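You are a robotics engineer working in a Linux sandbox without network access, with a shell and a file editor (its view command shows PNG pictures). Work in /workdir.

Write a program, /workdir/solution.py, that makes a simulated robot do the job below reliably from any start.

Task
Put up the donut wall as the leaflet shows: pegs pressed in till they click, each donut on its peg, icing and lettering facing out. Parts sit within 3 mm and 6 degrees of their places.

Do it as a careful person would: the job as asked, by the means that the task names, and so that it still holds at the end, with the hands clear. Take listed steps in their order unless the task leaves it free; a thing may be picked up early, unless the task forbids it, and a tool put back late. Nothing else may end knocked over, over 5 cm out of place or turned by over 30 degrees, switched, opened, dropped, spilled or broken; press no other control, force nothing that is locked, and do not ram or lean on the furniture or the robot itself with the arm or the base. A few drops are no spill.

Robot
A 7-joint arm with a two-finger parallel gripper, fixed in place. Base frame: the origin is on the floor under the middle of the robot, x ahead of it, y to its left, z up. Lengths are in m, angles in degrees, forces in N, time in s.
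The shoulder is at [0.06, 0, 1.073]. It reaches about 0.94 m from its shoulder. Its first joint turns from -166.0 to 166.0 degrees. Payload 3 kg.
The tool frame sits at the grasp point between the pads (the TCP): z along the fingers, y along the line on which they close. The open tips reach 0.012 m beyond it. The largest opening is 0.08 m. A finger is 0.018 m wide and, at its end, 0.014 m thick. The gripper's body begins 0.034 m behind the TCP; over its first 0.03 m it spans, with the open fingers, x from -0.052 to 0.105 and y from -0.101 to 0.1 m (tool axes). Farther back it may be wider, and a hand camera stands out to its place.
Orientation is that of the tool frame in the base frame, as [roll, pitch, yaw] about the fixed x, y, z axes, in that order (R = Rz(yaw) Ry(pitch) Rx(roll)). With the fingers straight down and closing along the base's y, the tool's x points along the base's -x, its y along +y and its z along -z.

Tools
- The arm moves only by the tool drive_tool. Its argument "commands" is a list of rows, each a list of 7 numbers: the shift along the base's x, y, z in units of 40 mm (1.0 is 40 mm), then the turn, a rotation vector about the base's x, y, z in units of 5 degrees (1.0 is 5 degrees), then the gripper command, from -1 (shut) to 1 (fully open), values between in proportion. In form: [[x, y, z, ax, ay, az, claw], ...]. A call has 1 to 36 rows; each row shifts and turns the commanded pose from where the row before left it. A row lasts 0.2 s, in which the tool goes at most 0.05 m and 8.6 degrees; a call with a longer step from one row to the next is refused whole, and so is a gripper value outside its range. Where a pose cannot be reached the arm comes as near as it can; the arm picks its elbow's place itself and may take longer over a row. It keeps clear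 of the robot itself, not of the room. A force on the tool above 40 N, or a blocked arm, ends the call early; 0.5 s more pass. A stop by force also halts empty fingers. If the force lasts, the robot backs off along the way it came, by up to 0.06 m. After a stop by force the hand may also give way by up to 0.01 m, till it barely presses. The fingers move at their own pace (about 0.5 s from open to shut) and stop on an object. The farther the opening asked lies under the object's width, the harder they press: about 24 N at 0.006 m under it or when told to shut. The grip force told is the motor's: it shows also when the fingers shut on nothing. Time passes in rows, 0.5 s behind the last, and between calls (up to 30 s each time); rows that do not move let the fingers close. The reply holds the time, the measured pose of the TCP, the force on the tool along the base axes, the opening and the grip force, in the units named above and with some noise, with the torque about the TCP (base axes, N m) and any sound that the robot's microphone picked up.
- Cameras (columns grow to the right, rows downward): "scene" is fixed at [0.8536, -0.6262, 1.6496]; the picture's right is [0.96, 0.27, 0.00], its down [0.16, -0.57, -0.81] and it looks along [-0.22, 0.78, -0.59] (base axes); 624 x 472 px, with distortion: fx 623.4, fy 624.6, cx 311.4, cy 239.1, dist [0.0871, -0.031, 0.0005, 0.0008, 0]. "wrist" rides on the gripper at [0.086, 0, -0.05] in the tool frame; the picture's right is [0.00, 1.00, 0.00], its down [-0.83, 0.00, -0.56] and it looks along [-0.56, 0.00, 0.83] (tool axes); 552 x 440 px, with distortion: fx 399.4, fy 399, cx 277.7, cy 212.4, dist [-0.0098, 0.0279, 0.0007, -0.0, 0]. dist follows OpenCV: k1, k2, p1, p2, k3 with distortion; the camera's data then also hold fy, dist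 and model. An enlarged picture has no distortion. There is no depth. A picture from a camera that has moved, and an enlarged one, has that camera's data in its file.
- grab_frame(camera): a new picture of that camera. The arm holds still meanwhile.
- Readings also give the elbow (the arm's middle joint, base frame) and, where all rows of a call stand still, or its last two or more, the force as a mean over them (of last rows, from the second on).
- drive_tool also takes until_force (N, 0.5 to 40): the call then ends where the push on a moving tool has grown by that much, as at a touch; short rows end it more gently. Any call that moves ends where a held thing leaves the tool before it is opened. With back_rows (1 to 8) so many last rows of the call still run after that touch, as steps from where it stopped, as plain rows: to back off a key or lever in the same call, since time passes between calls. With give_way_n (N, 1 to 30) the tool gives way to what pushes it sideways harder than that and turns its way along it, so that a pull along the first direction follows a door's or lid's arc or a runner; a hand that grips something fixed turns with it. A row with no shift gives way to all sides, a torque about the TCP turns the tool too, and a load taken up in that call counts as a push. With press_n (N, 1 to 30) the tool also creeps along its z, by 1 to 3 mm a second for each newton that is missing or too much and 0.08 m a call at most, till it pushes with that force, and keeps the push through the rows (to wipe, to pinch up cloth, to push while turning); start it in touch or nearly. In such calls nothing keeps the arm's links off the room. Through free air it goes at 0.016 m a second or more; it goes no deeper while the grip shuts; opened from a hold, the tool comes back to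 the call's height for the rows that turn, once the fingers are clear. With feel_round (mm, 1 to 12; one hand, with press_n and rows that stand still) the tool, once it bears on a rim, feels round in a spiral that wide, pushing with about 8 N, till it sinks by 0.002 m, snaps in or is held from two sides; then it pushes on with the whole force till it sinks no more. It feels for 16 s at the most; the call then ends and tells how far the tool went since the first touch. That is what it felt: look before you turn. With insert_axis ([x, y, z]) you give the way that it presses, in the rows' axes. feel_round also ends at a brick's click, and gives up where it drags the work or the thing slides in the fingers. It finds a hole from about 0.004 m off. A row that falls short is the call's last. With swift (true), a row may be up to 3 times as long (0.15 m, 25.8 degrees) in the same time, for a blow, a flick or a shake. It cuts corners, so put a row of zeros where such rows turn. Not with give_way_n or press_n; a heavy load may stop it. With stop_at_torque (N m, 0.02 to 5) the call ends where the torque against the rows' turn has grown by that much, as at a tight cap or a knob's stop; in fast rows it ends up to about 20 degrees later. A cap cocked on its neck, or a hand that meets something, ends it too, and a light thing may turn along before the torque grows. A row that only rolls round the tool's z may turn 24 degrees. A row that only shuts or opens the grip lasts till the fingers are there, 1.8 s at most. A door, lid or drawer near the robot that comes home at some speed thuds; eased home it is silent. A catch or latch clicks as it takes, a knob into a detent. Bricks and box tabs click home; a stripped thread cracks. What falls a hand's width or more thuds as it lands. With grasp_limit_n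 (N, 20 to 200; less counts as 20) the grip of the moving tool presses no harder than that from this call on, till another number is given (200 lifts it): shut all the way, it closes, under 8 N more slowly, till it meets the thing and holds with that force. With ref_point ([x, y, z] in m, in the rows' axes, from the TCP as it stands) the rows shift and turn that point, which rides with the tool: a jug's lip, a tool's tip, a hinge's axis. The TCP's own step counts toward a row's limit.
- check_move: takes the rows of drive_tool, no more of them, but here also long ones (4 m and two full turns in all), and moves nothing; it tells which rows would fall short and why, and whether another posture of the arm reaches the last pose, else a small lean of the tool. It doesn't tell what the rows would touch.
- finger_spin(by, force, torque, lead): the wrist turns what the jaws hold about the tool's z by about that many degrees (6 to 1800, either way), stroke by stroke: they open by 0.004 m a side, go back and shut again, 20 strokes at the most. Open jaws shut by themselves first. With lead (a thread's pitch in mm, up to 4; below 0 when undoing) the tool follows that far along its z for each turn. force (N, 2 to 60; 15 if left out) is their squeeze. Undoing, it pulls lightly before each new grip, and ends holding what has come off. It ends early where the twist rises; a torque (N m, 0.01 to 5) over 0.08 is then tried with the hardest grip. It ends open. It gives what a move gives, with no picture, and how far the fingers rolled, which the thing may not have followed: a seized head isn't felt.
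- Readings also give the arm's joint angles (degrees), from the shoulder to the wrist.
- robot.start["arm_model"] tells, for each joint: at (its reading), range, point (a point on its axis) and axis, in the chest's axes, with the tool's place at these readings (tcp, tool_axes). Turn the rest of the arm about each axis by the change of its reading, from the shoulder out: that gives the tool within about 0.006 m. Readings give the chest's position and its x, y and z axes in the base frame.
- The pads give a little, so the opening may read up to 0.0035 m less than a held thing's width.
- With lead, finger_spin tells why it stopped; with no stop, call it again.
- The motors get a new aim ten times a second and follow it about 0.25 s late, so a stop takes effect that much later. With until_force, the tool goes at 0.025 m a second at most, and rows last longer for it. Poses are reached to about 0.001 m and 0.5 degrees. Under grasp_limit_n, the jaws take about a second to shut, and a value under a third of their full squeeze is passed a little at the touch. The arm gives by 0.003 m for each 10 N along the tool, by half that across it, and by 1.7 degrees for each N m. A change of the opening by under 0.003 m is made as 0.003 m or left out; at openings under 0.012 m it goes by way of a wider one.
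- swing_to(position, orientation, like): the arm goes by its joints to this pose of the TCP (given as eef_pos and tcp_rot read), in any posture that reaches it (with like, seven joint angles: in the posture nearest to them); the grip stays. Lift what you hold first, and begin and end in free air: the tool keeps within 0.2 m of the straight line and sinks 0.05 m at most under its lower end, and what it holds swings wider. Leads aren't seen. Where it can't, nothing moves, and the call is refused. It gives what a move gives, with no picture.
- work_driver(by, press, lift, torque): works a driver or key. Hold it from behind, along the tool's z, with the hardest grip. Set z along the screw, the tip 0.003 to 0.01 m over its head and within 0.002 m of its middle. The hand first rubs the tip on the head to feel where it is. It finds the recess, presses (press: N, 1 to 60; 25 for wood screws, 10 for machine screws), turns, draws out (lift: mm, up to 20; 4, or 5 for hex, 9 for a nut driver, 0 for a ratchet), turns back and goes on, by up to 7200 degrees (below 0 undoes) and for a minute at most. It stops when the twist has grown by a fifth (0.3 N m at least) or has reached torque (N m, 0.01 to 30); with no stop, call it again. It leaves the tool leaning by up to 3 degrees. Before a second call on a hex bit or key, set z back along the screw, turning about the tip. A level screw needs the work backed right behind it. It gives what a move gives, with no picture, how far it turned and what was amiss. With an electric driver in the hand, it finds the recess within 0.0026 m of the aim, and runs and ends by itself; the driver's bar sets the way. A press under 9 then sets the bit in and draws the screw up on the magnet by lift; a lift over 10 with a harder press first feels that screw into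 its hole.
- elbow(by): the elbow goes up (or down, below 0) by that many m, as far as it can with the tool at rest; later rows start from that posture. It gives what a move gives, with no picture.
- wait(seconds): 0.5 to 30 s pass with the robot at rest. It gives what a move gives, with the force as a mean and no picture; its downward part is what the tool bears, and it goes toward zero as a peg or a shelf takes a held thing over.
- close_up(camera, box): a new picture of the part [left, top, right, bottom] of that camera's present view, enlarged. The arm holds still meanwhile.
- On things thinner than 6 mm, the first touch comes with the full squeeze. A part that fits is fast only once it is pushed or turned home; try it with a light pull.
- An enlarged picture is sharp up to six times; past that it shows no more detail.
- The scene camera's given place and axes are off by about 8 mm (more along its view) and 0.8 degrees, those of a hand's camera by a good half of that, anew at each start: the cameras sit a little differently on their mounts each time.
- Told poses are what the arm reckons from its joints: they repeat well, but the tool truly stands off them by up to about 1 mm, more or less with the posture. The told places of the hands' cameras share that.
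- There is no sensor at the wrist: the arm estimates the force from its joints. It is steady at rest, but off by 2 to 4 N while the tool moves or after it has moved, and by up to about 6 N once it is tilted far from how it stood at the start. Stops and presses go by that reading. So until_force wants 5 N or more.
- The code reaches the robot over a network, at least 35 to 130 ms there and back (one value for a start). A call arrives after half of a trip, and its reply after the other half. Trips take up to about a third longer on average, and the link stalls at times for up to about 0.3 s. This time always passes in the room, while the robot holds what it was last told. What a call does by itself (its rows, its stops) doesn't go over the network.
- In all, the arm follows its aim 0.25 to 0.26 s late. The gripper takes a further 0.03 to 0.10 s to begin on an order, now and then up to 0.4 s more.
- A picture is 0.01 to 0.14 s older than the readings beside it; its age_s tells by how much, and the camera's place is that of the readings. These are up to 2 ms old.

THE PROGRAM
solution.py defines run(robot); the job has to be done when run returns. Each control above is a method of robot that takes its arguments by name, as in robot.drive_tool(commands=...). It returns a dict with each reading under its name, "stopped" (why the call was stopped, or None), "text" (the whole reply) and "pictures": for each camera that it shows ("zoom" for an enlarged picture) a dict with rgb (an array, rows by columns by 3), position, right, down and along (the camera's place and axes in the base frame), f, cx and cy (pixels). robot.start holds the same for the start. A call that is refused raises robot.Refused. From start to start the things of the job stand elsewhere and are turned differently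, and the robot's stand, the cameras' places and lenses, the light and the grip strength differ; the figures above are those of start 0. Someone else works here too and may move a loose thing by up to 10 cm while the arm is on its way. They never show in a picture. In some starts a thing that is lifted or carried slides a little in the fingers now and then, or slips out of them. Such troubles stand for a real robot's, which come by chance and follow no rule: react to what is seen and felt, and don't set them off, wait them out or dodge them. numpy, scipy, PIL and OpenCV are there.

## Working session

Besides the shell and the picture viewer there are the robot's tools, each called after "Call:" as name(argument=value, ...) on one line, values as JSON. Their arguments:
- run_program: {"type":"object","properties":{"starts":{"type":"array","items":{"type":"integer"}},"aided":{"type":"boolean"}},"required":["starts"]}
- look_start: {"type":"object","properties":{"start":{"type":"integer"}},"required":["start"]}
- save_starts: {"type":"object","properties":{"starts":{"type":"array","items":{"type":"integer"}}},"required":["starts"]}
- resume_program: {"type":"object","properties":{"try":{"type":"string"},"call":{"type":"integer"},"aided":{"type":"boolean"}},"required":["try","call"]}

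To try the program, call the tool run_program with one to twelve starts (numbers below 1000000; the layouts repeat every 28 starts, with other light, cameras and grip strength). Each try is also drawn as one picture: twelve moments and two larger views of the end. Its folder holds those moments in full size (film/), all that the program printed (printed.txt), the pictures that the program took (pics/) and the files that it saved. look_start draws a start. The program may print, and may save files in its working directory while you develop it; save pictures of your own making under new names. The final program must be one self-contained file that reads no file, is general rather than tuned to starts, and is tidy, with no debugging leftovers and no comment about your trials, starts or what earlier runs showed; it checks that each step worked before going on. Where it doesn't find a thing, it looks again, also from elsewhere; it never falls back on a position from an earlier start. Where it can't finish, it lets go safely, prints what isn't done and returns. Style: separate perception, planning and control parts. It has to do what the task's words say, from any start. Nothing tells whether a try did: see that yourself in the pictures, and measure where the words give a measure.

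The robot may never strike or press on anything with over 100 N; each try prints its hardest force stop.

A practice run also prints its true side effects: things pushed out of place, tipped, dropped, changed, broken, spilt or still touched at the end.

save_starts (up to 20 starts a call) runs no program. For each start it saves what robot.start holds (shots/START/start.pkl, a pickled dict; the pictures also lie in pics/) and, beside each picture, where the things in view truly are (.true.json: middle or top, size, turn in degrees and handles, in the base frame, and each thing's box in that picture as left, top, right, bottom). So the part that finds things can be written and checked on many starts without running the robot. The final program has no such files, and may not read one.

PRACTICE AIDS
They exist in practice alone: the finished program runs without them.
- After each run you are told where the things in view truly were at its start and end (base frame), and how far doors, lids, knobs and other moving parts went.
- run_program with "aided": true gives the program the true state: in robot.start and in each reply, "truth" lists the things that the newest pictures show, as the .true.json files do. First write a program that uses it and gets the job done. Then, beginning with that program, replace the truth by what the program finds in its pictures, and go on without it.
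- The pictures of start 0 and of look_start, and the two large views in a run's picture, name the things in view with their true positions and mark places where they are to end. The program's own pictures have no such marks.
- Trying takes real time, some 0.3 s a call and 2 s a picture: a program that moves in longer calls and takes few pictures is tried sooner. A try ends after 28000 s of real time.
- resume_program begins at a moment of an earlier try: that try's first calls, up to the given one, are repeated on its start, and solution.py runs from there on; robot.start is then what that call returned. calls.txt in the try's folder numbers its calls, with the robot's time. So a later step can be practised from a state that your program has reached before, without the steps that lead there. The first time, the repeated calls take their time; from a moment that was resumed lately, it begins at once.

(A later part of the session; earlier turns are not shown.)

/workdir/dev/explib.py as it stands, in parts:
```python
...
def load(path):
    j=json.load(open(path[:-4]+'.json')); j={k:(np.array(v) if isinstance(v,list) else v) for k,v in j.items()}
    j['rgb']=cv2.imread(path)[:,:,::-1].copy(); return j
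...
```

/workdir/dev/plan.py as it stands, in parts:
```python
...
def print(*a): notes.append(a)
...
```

```bash
cd /workdir && for r in 233 241 5 12; do echo "=== $r"; grep '^##' runs/069_start$r/log.txt | grep -v 'wall\|board \|sign ' | cut -c1-130 | uniq -c | head -50; done
```

```text
=== 233
      1 ## peg True [ 3.1  0.8 -3.4]
      1 ## peg True [ 0.3 -3.7  1.1]
      1 ## peg True [-3.1  1.1 -3.5]
      1 ## INJECT [-0.235  0.13   0.115] 0
      1 ## press peg: it slipped out of the fingers
      1 ## LIES brown ring d [-0.243 -0.094  0.01 ] tilt 0
      1 ## LIES donut peg [-0.224  0.152  0.022] tilt 90
      1 ## located [0.2955 0.473  0.7619] [(np.float64(0.84), np.float64(0.5)), (np.float64(0.6), np.float64(0.48))]
      1 ## lies there 0.9 0.0012 0.42
      1 ## press peg: the peg had to be set down anew first
      1 ## located [0.2503 0.6451 0.7439] [(np.float64(0.65), np.float64(0.27)), (np.float64(0.82), np.float64(0.28))]
      1 ## lies there 0.81 0.0013 0.48
      1 ## press peg: the peg had to be set down anew first
      1 ## located [0.2252 0.5765 0.7434] [(np.float64(0.62), np.float64(0.13)), (np.float64(0.76), np.float64(0.13))]
      1 ## press peg: no peg was found within reach
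      1 ## peg True [ 1.1  0.8 -1.6]
      1 ## INJECT [-0.146  0.154  0.117] 0
      1 ## press peg: it slipped out of the fingers
      1 ## LIES brown ring d [-0.243 -0.094  0.01 ] tilt 0
      1 ## LIES white ring d [-0.192 -0.006  0.01 ] tilt 0
      1 ## LIES donut peg [-0.221  0.267  0.006] tilt 90
      1 ## LIES donut peg [-0.154  0.18   0.022] tilt 91
      1 ## located [0.3318 0.5471 0.7615] [(np.float64(0.57), np.float64(0.46)), (np.float64(0.76), np.float64(0.49))]
      1 ## lies there 0.12 0.0019 -1.0
      1 ## press peg: the peg is not where it was
      1 ## located [0.3412 0.5199 0.7616] [(np.float64(0.78), np.float64(0.5)), (np.float64(0.57), np.float64(0.51))]
      1 ## lies there 0.9 0.0015 0.46
      1 ## peg False [-1.   0.4  4. ]
      1 ## peg False [ 4.8 -3.  -3.5]
      1 ## peg False [ -0.8  -4.9 -10.4]
      1 ## press peg: the peg did not click in
      2 ## press peg: the peg is not where it was
      1 ## located [0.3222 0.5294 0.7623] [(np.float64(0.76), np.float64(0.48)), (np.float64(0.58), np.float64(0.48))]
      1 ## lies there 0.79 0.0013 0.45
      1 ## peg False [-1.3 -0.2  4.2]
      1 ## peg False [ 3.1 -3.3 -3.2]
      1 ## peg False [  5.   -3.8 -10.9]
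      1 ## press peg: the peg did not click in
      1 ## located [0.3037 0.5458 0.7638] [(np.float64(0.82), np.float64(0.38)), (np.float64(0.63), np.float64(0.41))]
      1 ## lies there 0.72 0.0013 0.54
      1 ## press peg: the peg had to be set down anew first
      1 ## located [0.2385 0.6768 0.7465] [(np.float64(0.8), np.float64(0.43)), (np.float64(0.63), np.float64(0.44))]
      1 ## lies there 0.79 0.0028 -0.16
      1 ## peg False [3.  1.2 1.4]
      1 ## peg False [-11.9  -3.9 -14.8]
      1 ## peg False [  1.8  -4.7 -21.3]
      1 ## press peg: the peg did not click in
      1 ## located [0.2315 0.6812 0.7462] [(np.float64(0.51), np.float64(0.31)), (np.float64(0.78), np.float64(0.42))]
      1 ## lies there 0.81 0.0024 -0.08
      1 ## peg False [-1.9  0.7 -1.5]
=== 241
      1 ## peg True [ 1.9  0.5 -3.9]
      1 ## peg True [ 0.5  0.4 -4.9]
      1 ## peg True [-0.1 -0.3 -4.1]
      1 ## INJECT [-0.115  0.189  0.129] 0
      1 ## press peg: it slipped out of the fingers
      1 ## LIES pink ring do [-0.101 -0.377  0.015] tilt 12
      1 ## LIES brown ring d [-0.15  -0.027  0.01 ] tilt 0
      1 ## LIES pink ring do [-0.241 -0.037  0.01 ] tilt 0
      1 ## LIES donut peg [-0.109  0.223  0.006] tilt 90
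      1 ## located [0.4774 0.399  0.7454] [(np.float64(0.76), np.float64(0.51)), (np.float64(0.62), np.float64(0.46))]
      1 ## lies there 0.84 0.0009 0.51
      1 ## press peg: it slipped out of the fingers
      1 ## LIES pink ring do [-0.101 -0.377  0.015] tilt 12
      1 ## LIES brown ring d [-0.15  -0.027  0.01 ] tilt 0
      1 ## LIES pink ring do [-0.241 -0.037  0.01 ] tilt 0
      1 ## LIES donut peg [-0.111  0.228  0.006] tilt 90
      1 ## located [0.4721 0.4023 0.7457] [(np.float64(0.78), np.float64(0.51)), (np.float64(0.59), np.float64(0.5))]
      1 ## lies there 0.84 0.0012 0.49
      1 ## peg False [2.6 0.  1. ]
      1 ## press peg: it slipped out of the fingers
      1 ## LIES pink ring do [-0.101 -0.377  0.015] tilt 12
      1 ## LIES brown ring d [-0.15  -0.027  0.01 ] tilt 0
      1 ## LIES pink ring do [-0.241 -0.037  0.01 ] tilt 0
      1 ## LIES donut peg [-0.133 -0.089  0.006] tilt 90
      1 ## located [0.6567 0.1836 0.7453] [(np.float64(0.61), np.float64(0.53)), (np.float64(0.52), np.float64(0.5))]
      1 ## lies there 0.81 0.001 0.57
      1 ## press peg: the peg had to be set down anew first
      1 ## located [0.4004 0.4003 0.7462] [(np.float64(0.61), np.float64(0.46)), (np.float64(0.78), np.float64(0.45))]
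      1 ## lies there 0.86 0.0011 0.54
      1 ## peg True [-0.2 -0.4 -2. ]
      1 ## INJECT [-0.168  0.171  0.124] 0
      1 ## press peg: it slipped out of the fingers
      1 ## LIES pink ring do [-0.101 -0.377  0.015] tilt 12
      1 ## LIES brown ring d [-0.15  -0.027  0.01 ] tilt 0
      1 ## LIES pink ring do [-0.241 -0.037  0.01 ] tilt 0
      1 ## LIES donut peg [-0.133  0.165  0.022] tilt 90
      1 ## located [0.4805 0.3666 0.763 ] [(np.float64(0.73), np.float64(0.5)), (np.float64(0.57), np.float64(0.48))]
      1 ## lies there 0.84 0.0016 0.5
      1 ## peg True [-0.5 -0.1 -3.6]
      1 ## INJECT [-0.208  0.171  0.119] 0
      1 ## press peg: it slipped out of the fingers
      1 ## LIES pink ring do [-0.101 -0.377  0.015] tilt 12
      1 ## LIES brown ring d [-0.15  -0.027  0.01 ] tilt 0
      1 ## LIES pink ring do [-0.241 -0.037  0.01 ] tilt 0
      1 ## LIES donut peg [-0.209  0.147  0.022] tilt 90
      1 ## located [0.44   0.301  0.7618] [(np.float64(0.8), np.float64(0.55)), (np.float64(0.59), np.float64(0.51))]
      1 ## lies there 0.9 0.0006 0.53
      1 ## peg True [-0.7  0.5 -3.4]
      1 ## END:  ['donut 1 (pink) is not hung', 'donut 2 (brown) is not hung', 'donut 3 (white) is not hung', 'donut 4 (white) is not hung
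      1 ## LIES pink ring do [-0.101 -0.377  0.015] tilt 12
=== 5
      1 ## peg True [-0.4  0.1 -5.9]
      1 ## peg True [-1.4 -0.6 -6.5]
      1 ## peg False [2.5 0.1 0.9]
      1 ## peg True [-2.7 -0.6 -6.2]
      1 ## INJECT [-0.085  0.247  0.125] 0
      1 ## press peg: it slipped out of the fingers
      1 ## LIES pink ring do [-0.149 -0.138  0.01 ] tilt 0
      1 ## LIES pink ring do [-0.231 -0.145  0.01 ] tilt 0
      1 ## LIES brown ring d [-0.169 -0.024  0.01 ] tilt 0
      1 ## LIES donut peg [-0.072  0.276  0.017] tilt 122
      1 ## located [0.239  0.5991 0.7672] [(np.float64(0.68), np.float64(0.29)), (np.float64(0.88), np.float64(0.28))]
      1 ## lies there 0.88 0.0005 0.41
      1 ## press peg: the peg had to be set down anew first
      1 ## located [0.3227 0.4254 0.7464] [(np.float64(0.84), np.float64(0.51)), (np.float64(0.63), np.float64(0.49))]
      1 ## lies there 0.88 0.001 0.52
      1 ## peg True [-0.4  0.7 -2.3]
      1 ## INJECT [-0.065  0.244  0.106] 0
      1 ## press peg: it slipped out of the fingers
      1 ## LIES pink ring do [-0.149 -0.138  0.01 ] tilt 0
      1 ## LIES pink ring do [-0.231 -0.145  0.01 ] tilt 0
      1 ## LIES brown ring d [-0.169 -0.024  0.01 ] tilt 0
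      1 ## LIES donut peg [0.193 0.239 0.006] tilt 90
      1 ## located [0.4535 0.759  0.7528] [(np.float64(0.72), np.float64(0.34)), (np.float64(0.71), np.float64(0.44))]
      1 ## lies there 0.86 0.0023 0.43
      1 ## press peg: the fingers missed their hold
      1 ## located [0.4558 0.7558 0.7534] [(np.float64(0.57), np.float64(0.38)), (np.float64(0.81), np.float64(0.44))]
      1 ## lies there 0.86 0.0018 0.41
      1 ## press peg: the fingers missed their hold
      1 ## located [0.4765 0.7619 0.7523] [(np.float64(0.62), np.float64(0.39)), (np.float64(0.72), np.float64(0.44))]
      1 ## lies there 0.84 0.0016 0.42
      1 ## press peg: the fingers missed their hold
      1 ## located [0.476  0.7629 0.7526] [(np.float64(0.67), np.float64(0.43)), (np.float64(0.75), np.float64(0.45))]
      1 ## press peg: no peg was found within reach
      1 ## peg True [ 2.9 -0.8 -3.3]
      1 ## located [0.4759 0.7625 0.7524] [(np.float64(0.67), np.float64(0.42)), (np.float64(0.76), np.float64(0.45))]
      1 ## press peg: no peg was found within reach
      1 ## located [0.4764 0.7617 0.7528] [(np.float64(0.73), np.float64(0.36)), (np.float64(0.71), np.float64(0.43))]
      1 ## lies there 0.79 0.0023 0.4
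      1 ## press peg: the fingers missed their hold
      1 ## located [0.5031 0.7761 0.752 ] [(np.float64(0.82), np.float64(0.45)), (np.float64(0.72), np.float64(0.41))]
      1 ## press peg: no peg was found within reach
      1 ## located [0.5029 0.7759 0.7526] [(np.float64(0.82), np.float64(0.43)), (np.float64(0.72), np.float64(0.41))]
      1 ## press peg: no peg was found within reach
      1 ## END:  ['peg 4 is not in', 'donut 1 (pink) is not hung', 'donut 2 (brown) is not hung', 'donut 3 (white) is not hung', 'donut 4 
      1 ## LIES pink ring do [-0.149 -0.138  0.01 ] tilt 0
      1 ## LIES pink ring do [-0.231 -0.145  0.01 ] tilt 0
      1 ## LIES brown ring d [-0.169 -0.024  0.01 ] tilt 0
      1 ## LIES donut peg [0.241 0.213 0.006] tilt 90
=== 12
      1 ## peg True [ 0.8  0.2 -2.4]
      1 ## peg True [-0.4  0.6 -3. ]
      1 ## peg True [ 1.3  0.7 -2.2]
      1 ## INJECT [-0.233  0.15   0.113] 0
      1 ## press peg: it slipped out of the fingers
      1 ## LIES pink ring do [-0.206 -0.316  0.016] tilt 17
      1 ## LIES white ring d [-0.177 -0.186  0.014] tilt 10
      1 ## LIES pink ring do [ 0.021 -0.406  0.016] tilt 16
      1 ## LIES donut peg [-0.23   0.134  0.022] tilt 90
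      1 ## located [0.1461 0.3941 0.7598] [(np.float64(0.89), np.float64(0.47)), (np.float64(0.57), np.float64(0.48))]
      1 ## lies there 0.81 0.001 0.59
      1 ## press peg: the peg had to be set down anew first
      1 ## located [0.2394 0.4465 0.7435] [(np.float64(0.8), np.float64(0.53)), (np.float64(0.58), np.float64(0.51))]
      1 ## lies there 0.83 0.0008 0.48
      1 ## peg True [-0.2 -0.6 -1.8]
      1 ## INJECT [-0.192  0.072  0.113] 0
      1 ## press peg: it slipped out of the fingers
      1 ## LIES pink ring do [-0.206 -0.316  0.016] tilt 17
      1 ## LIES pink ring do [ 0.021 -0.406  0.016] tilt 16
      1 ## LIES donut peg [-0.11   0.146  0.006] tilt 90
      1 ## located [0.2355 0.5116 0.7438] [(np.float64(0.8), np.float64(0.52)), (np.float64(0.56), np.float64(0.49))]
      1 ## lies there 0.78 0.0021 0.51
      1 ## press peg: the peg had to be set down anew first
      1 ## located [0.2635 0.4249 0.7454] [(np.float64(0.76), np.float64(0.44)), (np.float64(0.86), np.float64(0.51))]
      1 ## lies there 0.0 0.0011 -1.0
      1 ## press peg: the peg is not where it was
      1 ## located [0.2374 0.3605 0.7449] [(np.float64(0.82), np.float64(0.5)), (np.float64(0.6), np.float64(0.47))]
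      1 ## lies there 0.93 0.0008 0.44
      1 ## peg True [-0.9  0.3 -2.5]
      1 ## INJECT [-0.21  0.21  0.1 ] 0
      1 ## press peg: it slipped out of the fingers
      1 ## LIES pink ring do [-0.206 -0.316  0.016] tilt 17
      1 ## LIES white ring d [-0.177 -0.186  0.014] tilt 10
      1 ## LIES donut peg [-0.223  0.235  0.016] tilt 119
      1 ## located [0.1102 0.4763 0.7597] [(np.float64(0.85), np.float64(0.35)), (np.float64(0.64), np.float64(0.41))]
      1 ## lies there 0.93 0.0028 0.27
      1 ## press peg: the peg had to be set down anew first
      1 ## located [0.3029 0.3835 0.746 ] [(np.float64(0.63), np.float64(0.48)), (np.float64(0.8), np.float64(0.47))]
      1 ## lies there 0.83 0.0007 0.41
      1 ## peg True [-0.5  0.3 -0.9]
      1 ## END:  ['donut 1 (pink) is not hung', 'donut 2 (brown) is not hung', 'donut 3 (white) is not hung', 'donut 4 (white) is not hung
      1 ## LIES pink ring do [-0.206 -0.316  0.016] tilt 17
      1 ## LIES white ring d [-0.177 -0.186  0.014] tilt 10
```

```bash
cd /workdir && grep '^##' runs/069_start233/log.txt | grep -v 'wall\|board \|sign \|LIES.*ring' | sed 's/np.float64//g' | cut -c1-110 | tail -n +42 | head -70; cat dev/pp.py; grep -n "peg False" runs/069_start233/log.txt | head
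```

```text
## peg False [3.  1.2 1.4]
## peg False [-11.9  -3.9 -14.8]
## peg False [  1.8  -4.7 -21.3]
## press peg: the peg did not click in
## located [0.2315 0.6812 0.7462] [((0.51), (0.31)), ((0.78), (0.42))]
## lies there 0.81 0.0024 -0.08
## peg False [-1.9  0.7 -1.5]
## peg False [  0.3  -6.3 -25.2]
## peg False [  3.6  -1.2 -26.5]
## press peg: the peg did not click in
## located [0.2233 0.6879 0.7455] [((0.8), (0.43)), ((0.61), (0.44))]
## lies there 0.79 0.0022 -0.06
## INJECT [-0.13   0.293  0.09 ] 0
## press peg: it slipped out of the fingers
## LIES donut peg [-0.221  0.267  0.006] tilt 90
## LIES donut peg [-0.13   0.318  0.006] tilt 90
## located [0.2273 0.6846 0.7453] [((0.8), (0.45)), ((0.56), (0.45))]
## lies there 0.81 0.002 -0.05
## peg False [-6.8  0.2 -4.7]
## peg False [  1.8  -5.9 -26.5]
## peg False [ -4.1   1.4 -30.7]
## press peg: the peg did not click in
## located [0.2181 0.6936 0.746 ] [((0.8), (0.48)), ((0.63), (0.47))]
## lies there 0.83 0.0023 0.37
## peg False [ 1.3 -1.8 -8.7]
## peg False [ -5.7  -4.4 -21.7]
## located [0.2226 0.6852 0.7462] [((0.8), (0.43)), ((0.58), (0.43))]
## lies there 0.81 0.0022 -0.09
## located [0.2227 0.6847 0.7459] [((0.82), (0.43)), ((0.61), (0.46))]
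## lies there 0.86 0.0026 -0.09
## located [0.2174 0.6818 0.7454] [((0.8), (0.45)), ((0.61), (0.46))]
## lies there 0.88 0.0024 0.4
## located [0.2198 0.6823 0.7457] [((0.8), (0.44)), ((0.61), (0.46))]
## lies there 0.84 0.0023 -0.1
## located [0.2278 0.6879 0.7456] [((0.61), (0.43)), ((0.76), (0.45))]
## lies there 0.78 0.0029 0.38
## located [0.2259 0.6885 0.7454] [((0.64), (0.44)), ((0.82), (0.45))]
## lies there 0.9 0.0024 0.38
## END:  ['peg 4 is not in', 'peg 6 is not in', 'donut 1 (pink) is not hung', 'donut 2 (brown) is not hung', '
## LIES donut peg [-0.221  0.267  0.006] tilt 90
## LIES donut peg [-0.132  0.323  0.006] tilt 90
"""python dev/pp.py run ncols scale n1 n2 ... | a-b : pictures by file number"""
import sys,glob,os,cv2,numpy as np
run,nc,k=sys.argv[1],int(sys.argv[2]),float(sys.argv[3])
fs={int(os.path.basename(f).split('_')[0]):f for f in glob.glob('runs/%s/pics/*_wrist.png'%run)}
ns=[]
for a in sys.argv[4:]:
    lo,hi=(a.split('-')*2)[:2]; ns+=[n for n in sorted(fs) if int(lo)<=n<=int(hi)]
ims=[]
for n in ns:
    im=cv2.resize(cv2.imread(fs[n]),None,fx=k,fy=k,interpolation=cv2.INTER_AREA if k<1 else cv2.INTER_CUBIC); cv2.putText(im,str(n),(3,15),0,0.55,(0,255,255),2); ims.append(im)
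while len(ims)%nc: ims.append(ims[0]*0)
cv2.imwrite('dev/g.png',np.vstack([np.hstack(ims[i:i+nc]) for i in range(0,len(ims),nc)])); print(ns)
386:## peg False [-1.   0.4  4. ]
401:## peg False [ 4.8 -3.  -3.5]
416:## peg False [ -0.8  -4.9 -10.4]
481:## peg False [-1.3 -0.2  4.2]
496:## peg False [ 3.1 -3.3 -3.2]
511:## peg False [  5.   -3.8 -10.9]
592:## peg False [3.  1.2 1.4]
607:## peg False [-11.9  -3.9 -14.8]
622:## peg False [  1.8  -4.7 -21.3]
672:## peg False [-1.9  0.7 -1.5]
```

```bash
cd /workdir && sed -n 352,420p runs/069_start233/log.txt | cut -c1-190 | sed 's/ q \[[^]]*\]//'; ls runs/069_start233/pics | grep -c png
```

```text
324 swing_to  t 511 p [0.3276, 0.5199, 0.851] F [2.3, -0.5, 0.4] op 0.0000 g 25.8  
325 PIC #74 press_peg>take_peg>take_fallen_peg>find_fallen>close_views>view
326 swing_to  t 513 p [0.327, 0.5017, 0.9188] F [1.2, 0.0, -0.3] op 0.0000 g 25.8  
327 swing_to  t 514 p [0.3396, 0.5142, 0.8513] F [1.9, -0.2, 1.3] op 0.0000 g 25.8  
328 PIC #75 press_peg>take_peg>take_fallen_peg>find_fallen>close_views>view
329 swing_to  t 516 p [0.3288, 0.508, 0.8758] F [2.9, 0.4, 0.0] op 0.0000 g 25.6  
330 swing_to  t 517 p [0.3324, 0.5146, 0.8513] F [1.7, 0.1, 0.4] op 0.0000 g 26.1  
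331 PIC #76 press_peg>take_peg>take_fallen_peg>find_fallen>close_views>view
## located [0.3412 0.5199 0.7616] [(np.float64(0.78), np.float64(0.5)), (np.float64(0.57), np.float64(0.51))]
332 swing_to  t 521 p [0.2828, 0.5367, 0.8269] F [3.0, -0.7, 1.1] op 0.0000 g 25.9  
333 swing_to  t 522 p [0.2694, 0.5593, 0.8076] F [2.5, -2.2, 0.9] op 0.0000 g 25.4  
334 PIC #77 press_peg>take_peg>take_fallen_peg
## lies there 0.9 0.0015 0.46
335 drive_tool  t 524 p [0.2872, 0.5496, 0.793] F [2.0, -1.0, 0.3] op 0.0301 g 0.1  
336 drive_tool {'until_force': 8} t 526 p [0.3083, 0.5375, 0.7748] F [3.2, -0.2, 0.5] op 0.0301 g 0.1  
337 drive_tool  t 527 p [0.3081, 0.5377, 0.775] F [3.3, -0.2, 0.6] op 0.0301 g 0.1  
338 drive_tool  t 527 p [0.3082, 0.5388, 0.7742] F [2.4, -0.3, 0.9] op 0.0301 g 0.0  
339 drive_tool  t 528 p [0.3069, 0.5387, 0.7745] F [2.2, -1.0, 0.6] op 0.0301 g 0.1  
340 drive_tool {'grasp_limit_n': 200} t 529 p [0.3069, 0.5388, 0.7746] F [2.5, -0.9, 0.9] op 0.0102 g 33.2  
341 drive_tool  t 531 p [0.307, 0.5387, 0.7954] F [1.4, -0.4, -0.3] op 0.0102 g 33.0  
342 drive_tool  t 532 p [0.3072, 0.5379, 0.8495] F [3.8, -1.3, -0.1] op 0.0102 g 33.3  
343 swing_to  t 534 p [0.3092, 0.4815, 0.8678] F [2.5, -0.6, 1.0] op 0.0102 g 33.0  
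344 swing_to  t 537 p [0.3368, 0.5064, 0.8511] F [1.1, -0.6, 0.5] op 0.0102 g 32.9  
345 swing_to  t 539 p [0.4275, 0.447, 0.8554] F [0.9, -0.3, -1.0] op 0.0102 g 33.0  
346 swing_to  t 540 p [0.5389, 0.4021, 0.8436] F [1.8, -1.2, -0.5] op 0.0102 g 33.2  
347 PIC #78 press_peg
## wall [ 1.2  1.4 -7.3] [0.9 1.3 0.6]
348 drive_tool  t 542 p [0.5714, 0.4354, 0.8389] F [2.6, -0.6, -0.5] op 0.0102 g 33.1  
349 drive_tool {'until_force': 8} t 544 p [0.575, 0.4394, 0.8381] F [0.8, -1.1, 1.8] op 0.0102 g 32.8 stopped in row 6: the force on the tool changed by as 
350 drive_tool {'press_n': 8, 'feel_round': 3} t 561 p [0.5772, 0.4431, 0.8383] F [-2.2, -6.6, -1.2] op 0.0102 g 32.7  ['the tool went since the first touch
351 drive_tool {'press_n': 10} t 564 p [0.5776, 0.4429, 0.8386] F [-5.6, -8.2, -0.2] op 0.0102 g 32.8  
352 drive_tool {'press_n': 13} t 566 p [0.5777, 0.443, 0.8387] F [-8.0, -10.4, 0.5] op 0.0102 g 32.4  
353 drive_tool {'press_n': 13, 'feel_round': 2} t 583 p [0.5795, 0.4453, 0.8391] F [-4.3, -5.7, 0.3] op 0.0102 g 32.4  ['the tool went since the first touch
354 drive_tool {'press_n': 16} t 586 p [0.5804, 0.4452, 0.838] F [-10.4, -11.5, 1.4] op 0.0102 g 33.3  
## peg False [-1.   0.4  4. ]
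355 drive_tool  t 586 p [0.5802, 0.4449, 0.8378] F [0.0, -3.4, 0.1] op 0.0102 g 32.8  
356 drive_tool {'until_force': 10} t 588 p [0.5756, 0.4406, 0.8401] F [2.6, 0.4, -0.6] op 0.0102 g 32.6  
357 drive_tool  t 589 p [0.542, 0.4075, 0.8443] F [2.5, 0.0, -0.4] op 0.0102 g 33.0  
358 PIC #79 press_peg
## wall [ 1.2  1.3 -7.1] [1.1 1.2 0.5]
359 drive_tool  t 591 p [0.5758, 0.4403, 0.84] F [1.5, -0.7, -0.4] op 0.0102 g 33.3  
360 drive_tool  t 592 p [0.5726, 0.4367, 0.8382] F [2.2, 0.1, 0.0] op 0.0102 g 32.8  
361 drive_tool  t 592 p [0.5713, 0.4358, 0.8378] F [1.9, -0.1, 0.2] op 0.0102 g 32.7  
362 drive_tool {'until_force': 8} t 593 p [0.5776, 0.4407, 0.8389] F [1.6, -0.8, -0.4] op 0.0102 g 32.4  
363 drive_tool {'press_n': 8, 'feel_round': 5} t 611 p [0.5855, 0.4457, 0.8434] F [-2.1, -5.1, 1.1] op 0.0102 g 32.8  ['the tool went since the first touch:
364 drive_tool {'press_n': 10} t 614 p [0.5857, 0.4458, 0.8435] F [-7.4, -7.5, 2.3] op 0.0102 g 33.6  
365 drive_tool {'press_n': 13} t 616 p [0.5857, 0.4459, 0.8435] F [-8.9, -9.1, 2.5] op 0.0102 g 32.5  
366 drive_tool {'press_n': 13, 'feel_round': 2} t 633 p [0.5874, 0.4485, 0.8432] F [-4.8, -7.3, 0.7] op 0.0102 g 32.6  ['the tool went since the first touch
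367 drive_tool {'press_n': 16} t 635 p [0.5878, 0.4483, 0.8437] F [-9.4, -13.4, 1.5] op 0.0102 g 32.8  
## peg False [ 4.8 -3.  -3.5]
368 drive_tool  t 636 p [0.5887, 0.4486, 0.8438] F [2.6, -3.9, 0.0] op 0.0102 g 33.2  
369 drive_tool {'until_force': 10} t 638 p [0.5751, 0.4417, 0.839] F [1.9, 0.1, 0.6] op 0.0102 g 32.9  
370 drive_tool  t 639 p [0.5413, 0.4075, 0.8428] F [1.5, 1.3, -1.0] op 0.0102 g 32.5  
371 PIC #80 press_peg
## wall [ 1.6  1.3 -7. ] [1.1 1.1 0.6]
372 drive_tool  t 641 p [0.5752, 0.4419, 0.838] F [1.8, -0.1, -1.1] op 0.0102 g 33.2  
373 drive_tool  t 642 p [0.5725, 0.4376, 0.8393] F [2.3, -1.0, -0.5] op 0.0102 g 32.8  
374 drive_tool  t 643 p [0.5721, 0.4352, 0.838] F [2.3, 0.7, 1.1] op 0.0102 g 32.9  
375 drive_tool {'until_force': 8} t 644 p [0.5774, 0.4421, 0.8387] F [1.6, -0.8, 0.6] op 0.0102 g 33.3  
376 drive_tool {'press_n': 8, 'feel_round': 7} t 662 p [0.592, 0.449, 0.8386] F [-5.1, -4.5, 2.4] op 0.0099 g 32.9  ['the tool went since the first touch: [
377 drive_tool {'press_n': 10} t 665 p [0.5921, 0.4489, 0.8383] F [-7.3, -5.9, 1.5] op 0.0102 g 33.1  
378 drive_tool {'press_n': 13} t 667 p [0.5923, 0.4489, 0.8378] F [-8.0, -7.7, 0.7] op 0.0102 g 32.8  
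379 drive_tool {'press_n': 13, 'feel_round': 2} t 684 p [0.5935, 0.4522, 0.8383] F [-2.8, -4.5, -0.8] op 0.0102 g 32.9  ['the tool went since the first touc
380 drive_tool {'press_n': 16} t 687 p [0.5942, 0.4521, 0.8383] F [-11.8, -10.8, 2.2] op 0.0102 g 33.3  
## peg False [ -0.8  -4.9 -10.4]
381 drive_tool  t 688 p [0.5939, 0.4518, 0.8382] F [-1.6, -4.6, 0.4] op 0.0102 g 33.0  
382 drive_tool {'until_force': 10} t 690 p [0.5756, 0.4415, 0.8389] F [3.1, -1.0, -0.2] op 0.0102 g 33.4  
383 drive_tool  t 691 p [0.5422, 0.4068, 0.8435] F [2.7, 0.5, -0.3] op 0.0102 g 32.6  
## press peg: the peg did not click in
206
```

```bash
cd /workdir && ls runs/069_start233/pics | grep png | sed -n 70,110p | tr '\n' ' '; python - <<'E'
import json
S=json.load(open('/workdir/runs/069_start233/index.json'))
for k,i in enumerate(S):
    if 60<k<104 and ('close_views' in i['tag'] or i['tag'].endswith('fallen_peg') or i['tag']=='press_peg'):
        print(k,i['n'],i['tag'][-30:],[(t['centre'],t.get('yaw'),t.get('tilt')) for t in i['truth'] if 'donut peg' in t['name'] and t['centre'][2]<0.87 and t['tilt']>5])
E
```

```text
271_wrist.png 273_wrist.png 275_wrist.png 277_wrist.png 279_wrist.png 282_wrist.png 286_wrist.png 288_wrist.png 290_wrist.png 292_wrist.png 294_wrist.png 296_wrist.png 298_wrist.png 302_wrist.png 305_wrist.png 307_wrist.png 319_wrist.png 331_wrist.png 343_scene.png 344_wrist.png 346_wrist.png 348_wrist.png 350_wrist.png 353_wrist.png 356_wrist.png 359_wrist.png 361_wrist.png 364_wrist.png 366_wrist.png 368_wrist.png 371_wrist.png 374_wrist.png 377_wrist.png 391_wrist.png 403_wrist.png 418_wrist.png 443_wrist.png 445_wrist.png 447_wrist.png 449_wrist.png 451_wrist.png 61 278 press_peg [([0.212, 0.572, 0.746], 102.0, 90), ([0.495, 0.479, 0.829], 135.0, 90)]
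65 304 find_the_pegs>close_views>view [([0.212, 0.572, 0.746], 102.0, 90), ([0.321, 0.557, 0.762], -127.0, 91)]
67 308 g>find_fallen>close_views>view [([0.212, 0.572, 0.746], 102.0, 90), ([0.321, 0.557, 0.762], -127.0, 91)]
68 311 g>find_fallen>close_views>view [([0.212, 0.572, 0.746], 102.0, 90), ([0.321, 0.557, 0.762], -127.0, 91)]
69 314 g>find_fallen>close_views>view [([0.212, 0.572, 0.746], 102.0, 90), ([0.321, 0.557, 0.762], -127.0, 91)]
70 317 s_peg>take_peg>take_fallen_peg [([0.212, 0.572, 0.746], 102.0, 90), ([0.329, 0.528, 0.762], -118.0, 90)]
71 319 find_the_pegs>close_views>view [([0.212, 0.572, 0.746], 102.0, 90), ([0.329, 0.528, 0.762], -118.0, 90)]
74 325 g>find_fallen>close_views>view [([0.212, 0.572, 0.746], 102.0, 90), ([0.329, 0.528, 0.762], -118.0, 90)]
75 328 g>find_fallen>close_views>view [([0.212, 0.572, 0.746], 102.0, 90), ([0.329, 0.528, 0.762], -118.0, 90)]
76 331 g>find_fallen>close_views>view [([0.212, 0.572, 0.746], 102.0, 90), ([0.329, 0.528, 0.762], -118.0, 90)]
77 334 s_peg>take_peg>take_fallen_peg [([0.212, 0.572, 0.746], 102.0, 90), ([0.329, 0.528, 0.762], -118.0, 90)]
78 347 press_peg [([0.212, 0.572, 0.746], 102.0, 90), ([0.54, 0.518, 0.831], 135.0, 91), ([0.556, 0.419, 0.83], -41.0, 89)]
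79 358 press_peg [([0.212, 0.572, 0.746], 102.0, 90), ([0.54, 0.518, 0.831], 135.0, 91), ([0.554, 0.419, 0.832], -54.0, 93)]
80 371 press_peg [([0.212, 0.572, 0.746], 102.0, 90), ([0.54, 0.518, 0.831], 135.0, 91), ([0.549, 0.414, 0.83], -48.0, 91)]
81 394 find_the_pegs>close_views>view [([0.212, 0.572, 0.746], 102.0, 90), ([0.311, 0.537, 0.762], -118.0, 90)]
83 398 find_the_pegs>close_views>view [([0.212, 0.572, 0.746], 102.0, 90), ([0.311, 0.537, 0.762], -118.0, 90)]
85 402 find_the_pegs>close_views>view [([0.212, 0.572, 0.746], 102.0, 90), ([0.311, 0.537, 0.762], -118.0, 90)]
88 408 g>find_fallen>close_views>view [([0.212, 0.572, 0.746], 102.0, 90), ([0.311, 0.537, 0.762], -118.0, 90)]
89 411 g>find_fallen>close_views>view [([0.212, 0.572, 0.746], 102.0, 90), ([0.311, 0.537, 0.762], -118.0, 90)]
90 414 g>find_fallen>close_views>view [([0.212, 0.572, 0.746], 102.0, 90), ([0.311, 0.537, 0.762], -118.0, 90)]
91 417 s_peg>take_peg>take_fallen_peg [([0.212, 0.572, 0.746], 102.0, 90), ([0.311, 0.537, 0.762], -118.0, 90)]
92 431 press_peg [([0.212, 0.572, 0.746], 102.0, 90), ([0.54, 0.518, 0.831], 135.0, 91), ([0.555, 0.419, 0.828], -38.0, 88)]
93 442 press_peg [([0.212, 0.572, 0.746], 102.0, 90), ([0.54, 0.518, 0.831], 135.0, 91), ([0.555, 0.417, 0.829], -45.0, 89)]
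94 455 press_peg [([0.212, 0.572, 0.746], 102.0, 90), ([0.54, 0.518, 0.831], 135.0, 91), ([0.55, 0.412, 0.829], -49.0, 91)]
95 476 find_the_pegs>close_views>view [([0.212, 0.572, 0.746], 102.0, 90), ([0.293, 0.55, 0.757], 160.0, 122)]
97 481 g>find_fallen>close_views>view [([0.212, 0.572, 0.746], 102.0, 90), ([0.293, 0.55, 0.757], 160.0, 122)]
98 484 g>find_fallen>close_views>view [([0.212, 0.572, 0.746], 102.0, 90), ([0.293, 0.55, 0.757], 160.0, 122)]
99 487 g>find_fallen>close_views>view [([0.212, 0.572, 0.746], 102.0, 90), ([0.293, 0.55, 0.757], 160.0, 122)]
101 491 s_peg>take_peg>take_fallen_peg [([0.212, 0.572, 0.746], 102.0, 90), ([0.293, 0.55, 0.757], 160.0, 122)]
102 504 find_the_pegs>close_views>view [([0.212, 0.572, 0.746], 102.0, 90), ([0.253, 0.665, 0.746], -137.0, 90)]
```

```bash
cd /workdir && grep -n '^##' runs/069_start233/log.txt | grep -v 'LIES\|located\|lies there' | cut -c1-120 | head -44; cat runs/069_start233/state.json; python - <<'E'
import json
S=json.load(open('/workdir/runs/069_start233/index.json'))
prev=None
for k,i in enumerate(S):
    f=[(t['centre'],t.get('yaw')) for t in i['truth'] if 'marble' in t['name']]
    if f and f!=prev: print(k,i['n'],i['tag'][-40:],f); prev=f
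E
grep -n "def fit_wall" -A28 src/b*.py
```

```text
42:## board seen [-128.   406.6    0. ] [ 0.   0.  90.3]
64:## board miss [1.1 0.4 0. ]
69:## board seen [ 0.7 -1.4 -3.2] [0.1 0.2 0. ]
83:## sign miss [ 0.6 -0.3 -0.7]
84:## sign miss [ 0.6 -0.3 -0.7]
89:## wall [ 0.3 -1.2 -3.5] [0.  0.4 0. ]
90:## sign seen [array([-0.0007,  0.0004,  0.0006]), array([-0.0101, -0.1481, -0.0259])]
108:## wall [ 1.3 -3.9 -1.5] [0.4 0.  0.3]
113:## peg True [ 3.1  0.8 -3.4]
133:## wall [ 2.8 -2.2 -4.9] [-0.5  1.7 -0.3]
139:## peg True [ 0.3 -3.7  1.1]
157:## wall [ 0.6 -3.9 -3.8] [ 0.2 -0.2  0.1]
161:## peg True [-3.1  1.1 -3.5]
177:## INJECT [-0.235  0.13   0.115] 0
178:## press peg: it slipped out of the fingers
216:## press peg: the peg had to be set down anew first
246:## press peg: the peg had to be set down anew first
283:## press peg: no peg was found within reach
300:## wall [-0.9 -4.9 -2.4] [-0.   0.5  0. ]
304:## peg True [ 1.1  0.8 -1.6]
319:## INJECT [-0.146  0.154  0.117] 0
320:## press peg: it slipped out of the fingers
345:## press peg: the peg is not where it was
378:## wall [ 1.2  1.4 -7.3] [0.9 1.3 0.6]
386:## peg False [-1.   0.4  4. ]
391:## wall [ 1.2  1.3 -7.1] [1.1 1.2 0.5]
401:## peg False [ 4.8 -3.  -3.5]
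406:## wall [ 1.6  1.3 -7. ] [1.1 1.1 0.6]
416:## peg False [ -0.8  -4.9 -10.4]
420:## press peg: the peg did not click in
434:## press peg: the peg is not where it was
439:## press peg: the peg is not where it was
473:## wall [ 2.6  1.9 -4.6] [1.1 1.1 0.5]
481:## peg False [-1.3 -0.2  4.2]
486:## wall [ 2.   1.7 -5.1] [1.2 1.1 0.6]
496:## peg False [ 3.1 -3.3 -3.2]
501:## wall [ 2.2  2.  -5.1] [1.2 1.2 0.5]
511:## peg False [  5.   -3.8 -10.9]
515:## press peg: the peg did not click in
553:## press peg: the peg had to be set down anew first
584:## wall [ 1.4  1.1 -7.1] [1.  1.4 0.6]
592:## peg False [3.  1.2 1.4]
597:## wall [ 2.   1.4 -6.9] [1.1 1.2 0.6]
607:## peg False [-11.9  -3.9 -14.8]
{"foot": [[0.7091391477015839, -0.7050685563809176, 0.0, 0.5558185337272155], [0.7050685563809176, 0.7091391477015839, 0.0, 0.5389790784424785], [0.0, 0.0, 1.0, 0.74], [0.0, 0.0, 0.0, 1.0]]}2 7 calibrate_camera [([0.559, 0.537, 0.756], -45.0)]
80 371 press_peg [([0.559, 0.538, 0.756], -45.0)]
111 554 press_peg [([0.56, 0.538, 0.756], -45.0)]
112 575 >take_peg>find_the_pegs>close_views>view [([0.561, 0.539, 0.756], -44.0)]
121 625 press_peg [([0.562, 0.539, 0.756], -44.0)]
122 649 >take_peg>find_the_pegs>close_views>view [([0.563, 0.539, 0.756], -44.0)]
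139 716 press_peg [([0.564, 0.54, 0.756], -43.0)]
140 729 press_peg [([0.565, 0.54, 0.756], -43.0)]
149 786 press_peg [([0.565, 0.541, 0.756], -43.0)]
150 799 press_peg [([0.567, 0.542, 0.756], -42.0)]
src/b4_wall.py:19:def fit_wall(picture, guesses, empty_holes, bare_pegs, enough=0.5):
src/b4_wall.py-20-    """The seated board's pose as this picture has it, or None."""
src/b4_wall.py-21-    board, support, _ = max((fit([picture], lambda eye: wall_outline(eye, empty_holes, bare_pegs), guess,
src/b4_wall.py-22-                                 [0.0015, 0.0015, 0.0015, 0.25, 1.5, 0.3], 0.007) for guess in guesses),
src/b4_wall.py-23-                            key=lambda result: result[1])
src/b4_wall.py-24-    return board if support > enough else None
src/b4_wall.py-25-
src/b4_wall.py-26-
src/b4_wall.py-27-def aligned(picture, seen, board):
src/b4_wall.py-28-    """The picture with its camera moved so that the board, seen at one pose, is at the other."""
src/b4_wall.py-29-    other = copy.copy(picture)
src/b4_wall.py-30-    other.told = board @ inverse(seen) @ picture.told
src/b4_wall.py-31-    return other
src/b4_wall.py-32-
src/b4_wall.py-33-
src/b4_wall.py-34-def fit_hung_sign(pictures, home):
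src/b4_wall.py-35-    """The sign on its tab with the lettering out, or None."""
src/b4_wall.py-36-    sign, support, _ = fit(pictures, lambda eye: box_outline(SIGN, eye, None), home, [0.001, 0.004, 0.008, 4, 1, 1],
src/b4_wall.py-37-                           0.008, 1.0)
src/b4_wall.py-38-    facings = [lettering(picture, sign) for picture in pictures]
src/b4_wall.py-39-    faces_out = any(facing is not None and facing[:, 0] @ sign[:, 0] > 0 for facing in facings)
src/b4_wall.py-40-    return sign if support > 0.72 and faces_out else None
src/b4_wall.py-41-
src/b4_wall.py-42-
src/b4_wall.py-43-def fit_hung_donut(pictures, board, index):
src/b4_wall.py-44-    """The donut that hangs anywhere on this peg, or None. Its icing makes it seem a millimetre further out."""
src/b4_wall.py-45-    others = [box for other in range(len(HOLES)) if other != index
src/b4_wall.py-46-              for box in donut_boxes(donut_place(board, other))]
src/b4_wall.py-47-    tip = Box.between(on_wall(board, index), (-PEG_RADIUS, -PEG_RADIUS, 0.024), (PEG_RADIUS, PEG_RADIUS, PEG_BODY))
```

```bash
cd /workdir && python - <<'E'
import json,glob,os
S=json.load(open('/workdir/runs/069_start233/index.json'))
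fs=sorted(glob.glob('/workdir/runs/069_start233/pics/*.png'),key=lambda f:int(os.path.basename(f).split('_')[0]))
print(len(S),len(fs))
off=len(fs)-len(S)
print([(k,i['n'],os.path.basename(fs[k+off])) for k,i in enumerate(S) if i['tag']=='press_peg'][:12])
E
```

```text
204 206
[(21, 100, '122_wrist.png'), (23, 123, '150_wrist.png'), (25, 145, '175_wrist.png'), (61, 278, '319_wrist.png'), (78, 347, '391_wrist.png'), (79, 358, '403_wrist.png'), (80, 371, '418_wrist.png'), (92, 431, '481_wrist.png'), (93, 442, '493_wrist.png'), (94, 455, '507_wrist.png'), (109, 530, '585_wrist.png'), (110, 541, '597_wrist.png')]
```

```bash
cd /workdir && python - <<'E'
import json,glob,os
S=json.load(open('/workdir/runs/069_start233/index.json'))
fs=sorted(glob.glob('/workdir/runs/069_start233/pics/*.png'),key=lambda f:int(os.path.basename(f).split('_')[0]))
for k,i in enumerate(S[:10]): print(k,i['tag'],os.path.basename(fs[k+2]))
E
grep -n "def calibrate" -B2 -A52 src/b*.py | cut -d- -f3- | cut -c1-125; grep -n "def foot_outline" -A25 src/b2_things.py; cat dev/lib.py
```

```text
0 find_the_foot>view 003_wrist.png
1 find_the_board>survey>view 006_wrist.png
2 calibrate_camera 008_wrist.png
3 calibrate_camera 010_wrist.png
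4 calibrate_camera 013_wrist.png
5 calibrate_camera 017_wrist.png
6 calibrate_camera 020_wrist.png
7 ready_sign>find_standing_sign>survey>view 023_wrist.png
8 ready_sign>find_standing_sign>view 025_wrist.png
9 ready_sign>fetch_sign>see_table>survey>view 029_wrist.png


src/b2_things.py:50:def calibrate(pictures, foot):
    """The foot's pose and the camera's true mount, from pictures of the foot from several sides.

    The foot is first fitted in each picture alone; the mount is what makes these fits agree.
    """
    mount_slack, corners = np.array([0.005, 0.005, 0.008, 0.6, 0.6, 0.6]), rectangle(FOOT, FOOT[2])
    seen = []
    for picture in pictures:
        fits = []
        for offset in sorted(grid(either_way(0.015, 0.03), either_way(0.025), [0]), key=np.linalg.norm):
            fits.append(fit([picture], foot_outline, foot @ shift(offset), [0.02, 0.02, 0.02, 1, 1, 3], 0.025))
            if fits[-1][1] > 0.9:
                break
        alone, support, _ = max(fits, key=lambda result: result[1])
        seen.append((picture.project(carry(alone, corners)), support ** 4))

    def residuals(step):
        points = carry(foot @ nudge(step[:6]), corners)
        return np.concatenate([weight * (picture.project(points, nudge(step[6:])) - pixels).ravel()
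                               for picture, (pixels, weight) in zip(pictures, seen)])

    step = settle(residuals, np.zeros(12), np.r_[0.015, 0.015, 0, 0, 0, 2, mount_slack], 1.0, 2.0, rounds=10)
    foot, remount = foot @ nudge(step[:6]), nudge(step[6:])
    for reach in (0.005, 0.002):
        for picture in pictures:
            picture.mount = picture.mount @ remount
        foot, support, remount = fit(pictures, foot_outline, foot, [0.01, 0.01, 0.002, 0, 0, 2], reach, 1.0,
                                     mount_slack)
    return foot, pictures[0].mount @ remount, support


# ------------------------------------------------------------------------------------------------
# Perception: the board and the sign
# ------------------------------------------------------------------------------------------------
GREEN = unit(GOLD - 1.5 * WARM)
CREAM = unit(GOLD - WARM)


def is_green(warm, gold):
    return (gold > 22) & (warm < 6)


def is_cream(plan):
    return (plan.gold > 3) & (plan.gold < 20) & (plan.warm < 11) & (plan.light > 14) | plan.glare


def board_outline(_eye):
    """The rim of the green face, as far as it stands out of a slot."""
    x, y, top = -BOARD[0] / 2, BOARD[1] / 2, BOARD[2]
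    return np.concatenate([edge((x, -y, top), (x, y, top), -Z, unit(0.15 * GREEN - LIGHT), 0.004)]
                          + [edge((x, side * y, 0.03), (x, side * y, top), -side * Y, unit(0.4 * GREEN - LIGHT), 0.004)
                             for side in (-1, 1)])

7:def foot_outline(_eye):
8-    slot = polygon(rectangle(SLOT, FOOT[2], SLOT_X), LIGHT, 0.004)
9-    slot[:, 2] *= -1
10-    return np.concatenate([polygon(rectangle(FOOT, FOOT[2]), LIGHT), slot])
11-
12-
13-def find_foot(picture):
14-    """The foot, known by its dark slot between two bright bands, or None."""
15-    plan = Plan(picture, ground(picture, TABLE_Z + FOOT[2]), 0.5, 0.003)
16-
17-    def score(mean):
18-        steps = [mean(0, (side * 0.012, side * 0.05), y) - mean(0, (-0.004, 0.004), y)
19-                 for side in (-1, 1) for y in ((-0.13, -0.045), (-0.045, 0.045), (0.045, 0.13))]
20-        for side in (-1, 1):
21-            end = (side * 0.133, side * 0.143)
22-            steps.append(mean(0, (-0.004, 0.004), end) - mean(0, (-0.004, 0.004), (side * 0.112, side * 0.128)))
23-            steps.append(mean(0, (-0.05, 0.05), end) - mean(0, (-0.05, 0.05), (side * 0.148, side * 0.163)) + 0.15)
24-        return (mean(-1, (-0.05, 0.05), (-0.163, 0.163)) > 0.995) * np.min(steps, 0)
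25-
26-    strength, frame = plan.search([np.log(plan.light + 3)], score, 2.0)
27-    if strength < 0.25:
28-        return None
29-    if frame[:2, 0] @ place(frame)[:2] < 0:
30-        frame = frame @ turn(Z, 180)
31-    frame, support, _ = fit([picture], foot_outline, frame @ shift(-SLOT_X, 0, -FOOT[2]), FLAT + [0, 0, 0.004, 0, 0, 0])
32-    return standing(*place(frame)[:2], heading(frame[:, 0])) if support > 0.7 else None
import sys, json, glob, os, pickle, time
exec(''.join(open(f).read() for f in sorted(glob.glob('/workdir/src/[a-c]*.py'))))
np.set_printoptions(precision=4,suppress=True,linewidth=180)
def raw(path):
    j=json.load(open(path[:-4]+'.json')); j['rgb']=cv2.imread(path)[:,:,::-1].copy(); return j
def save(n,im):
    im=np.clip(im,0,255).astype(np.uint8); cv2.imwrite(n,im[:,:,::-1] if im.ndim==3 else im)
def tile(ims,n):
    ims=[np.clip(i if i.ndim==3 else np.dstack([i]*3),0,255).astype(np.uint8) for i in ims]
    h=max(i.shape[0] for i in ims); w=max(i.shape[1] for i in ims); o=[]
    for i in ims:
        c=np.zeros((h,w,3),np.uint8); c[:i.shape[0],:i.shape[1]]=i; o.append(c)
    while len(o)%n: o.append(o[0]*0)
    return np.vstack([np.hstack(o[k:k+n]) for k in range(0,len(o),n)])
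def label(im,t):
    im=np.ascontiguousarray(np.clip(im,0,255).astype(np.uint8)); cv2.putText(im,str(t),(3,13),0,0.45,(255,255,0),1); return im
def P(path,mount=np.eye(4),opening=0.08,gain=np.ones(3)):
    p=Picture(raw(path),mount,gain,opening); return p
def draw(pic,outline,frame,im=None,col=(0,255,0),k=1):
    im=cv2.resize(pic.rgb,None,fx=k,fy=k,interpolation=cv2.INTER_CUBIC).clip(0,255).astype(np.uint8) if im is None else im
    pts=carry(frame,outline(carry(inverse(frame),pic.eye))[:,0]); pts=pts[pic.shows(pts)]
    for u in pic.project(pts): cv2.circle(im,tuple(int(round(c*16)) for c in (u+0.5)*k-0.5),10,col,-1,cv2.LINE_AA,4)
    return im
def shots(run):
    idx=json.load(open(run+'/index.json')); fs=sorted((f for f in glob.glob(run+'/pics/*.png') if not os.path.basename(f).startswith('000')),key=lambda f:int(os.path.basename(f).split('_')[0]))
    fs=fs[-len(idx):]
    for i,f in zip(idx,fs): i['file']=f
    return idx
def pic_of(i,mount=None,gain=None): return P(i['file'],np.array(i['mount']) if mount is None else mount,i['opening'],np.array(i.get('gain',np.ones(3))) if gain is None else gain)
```

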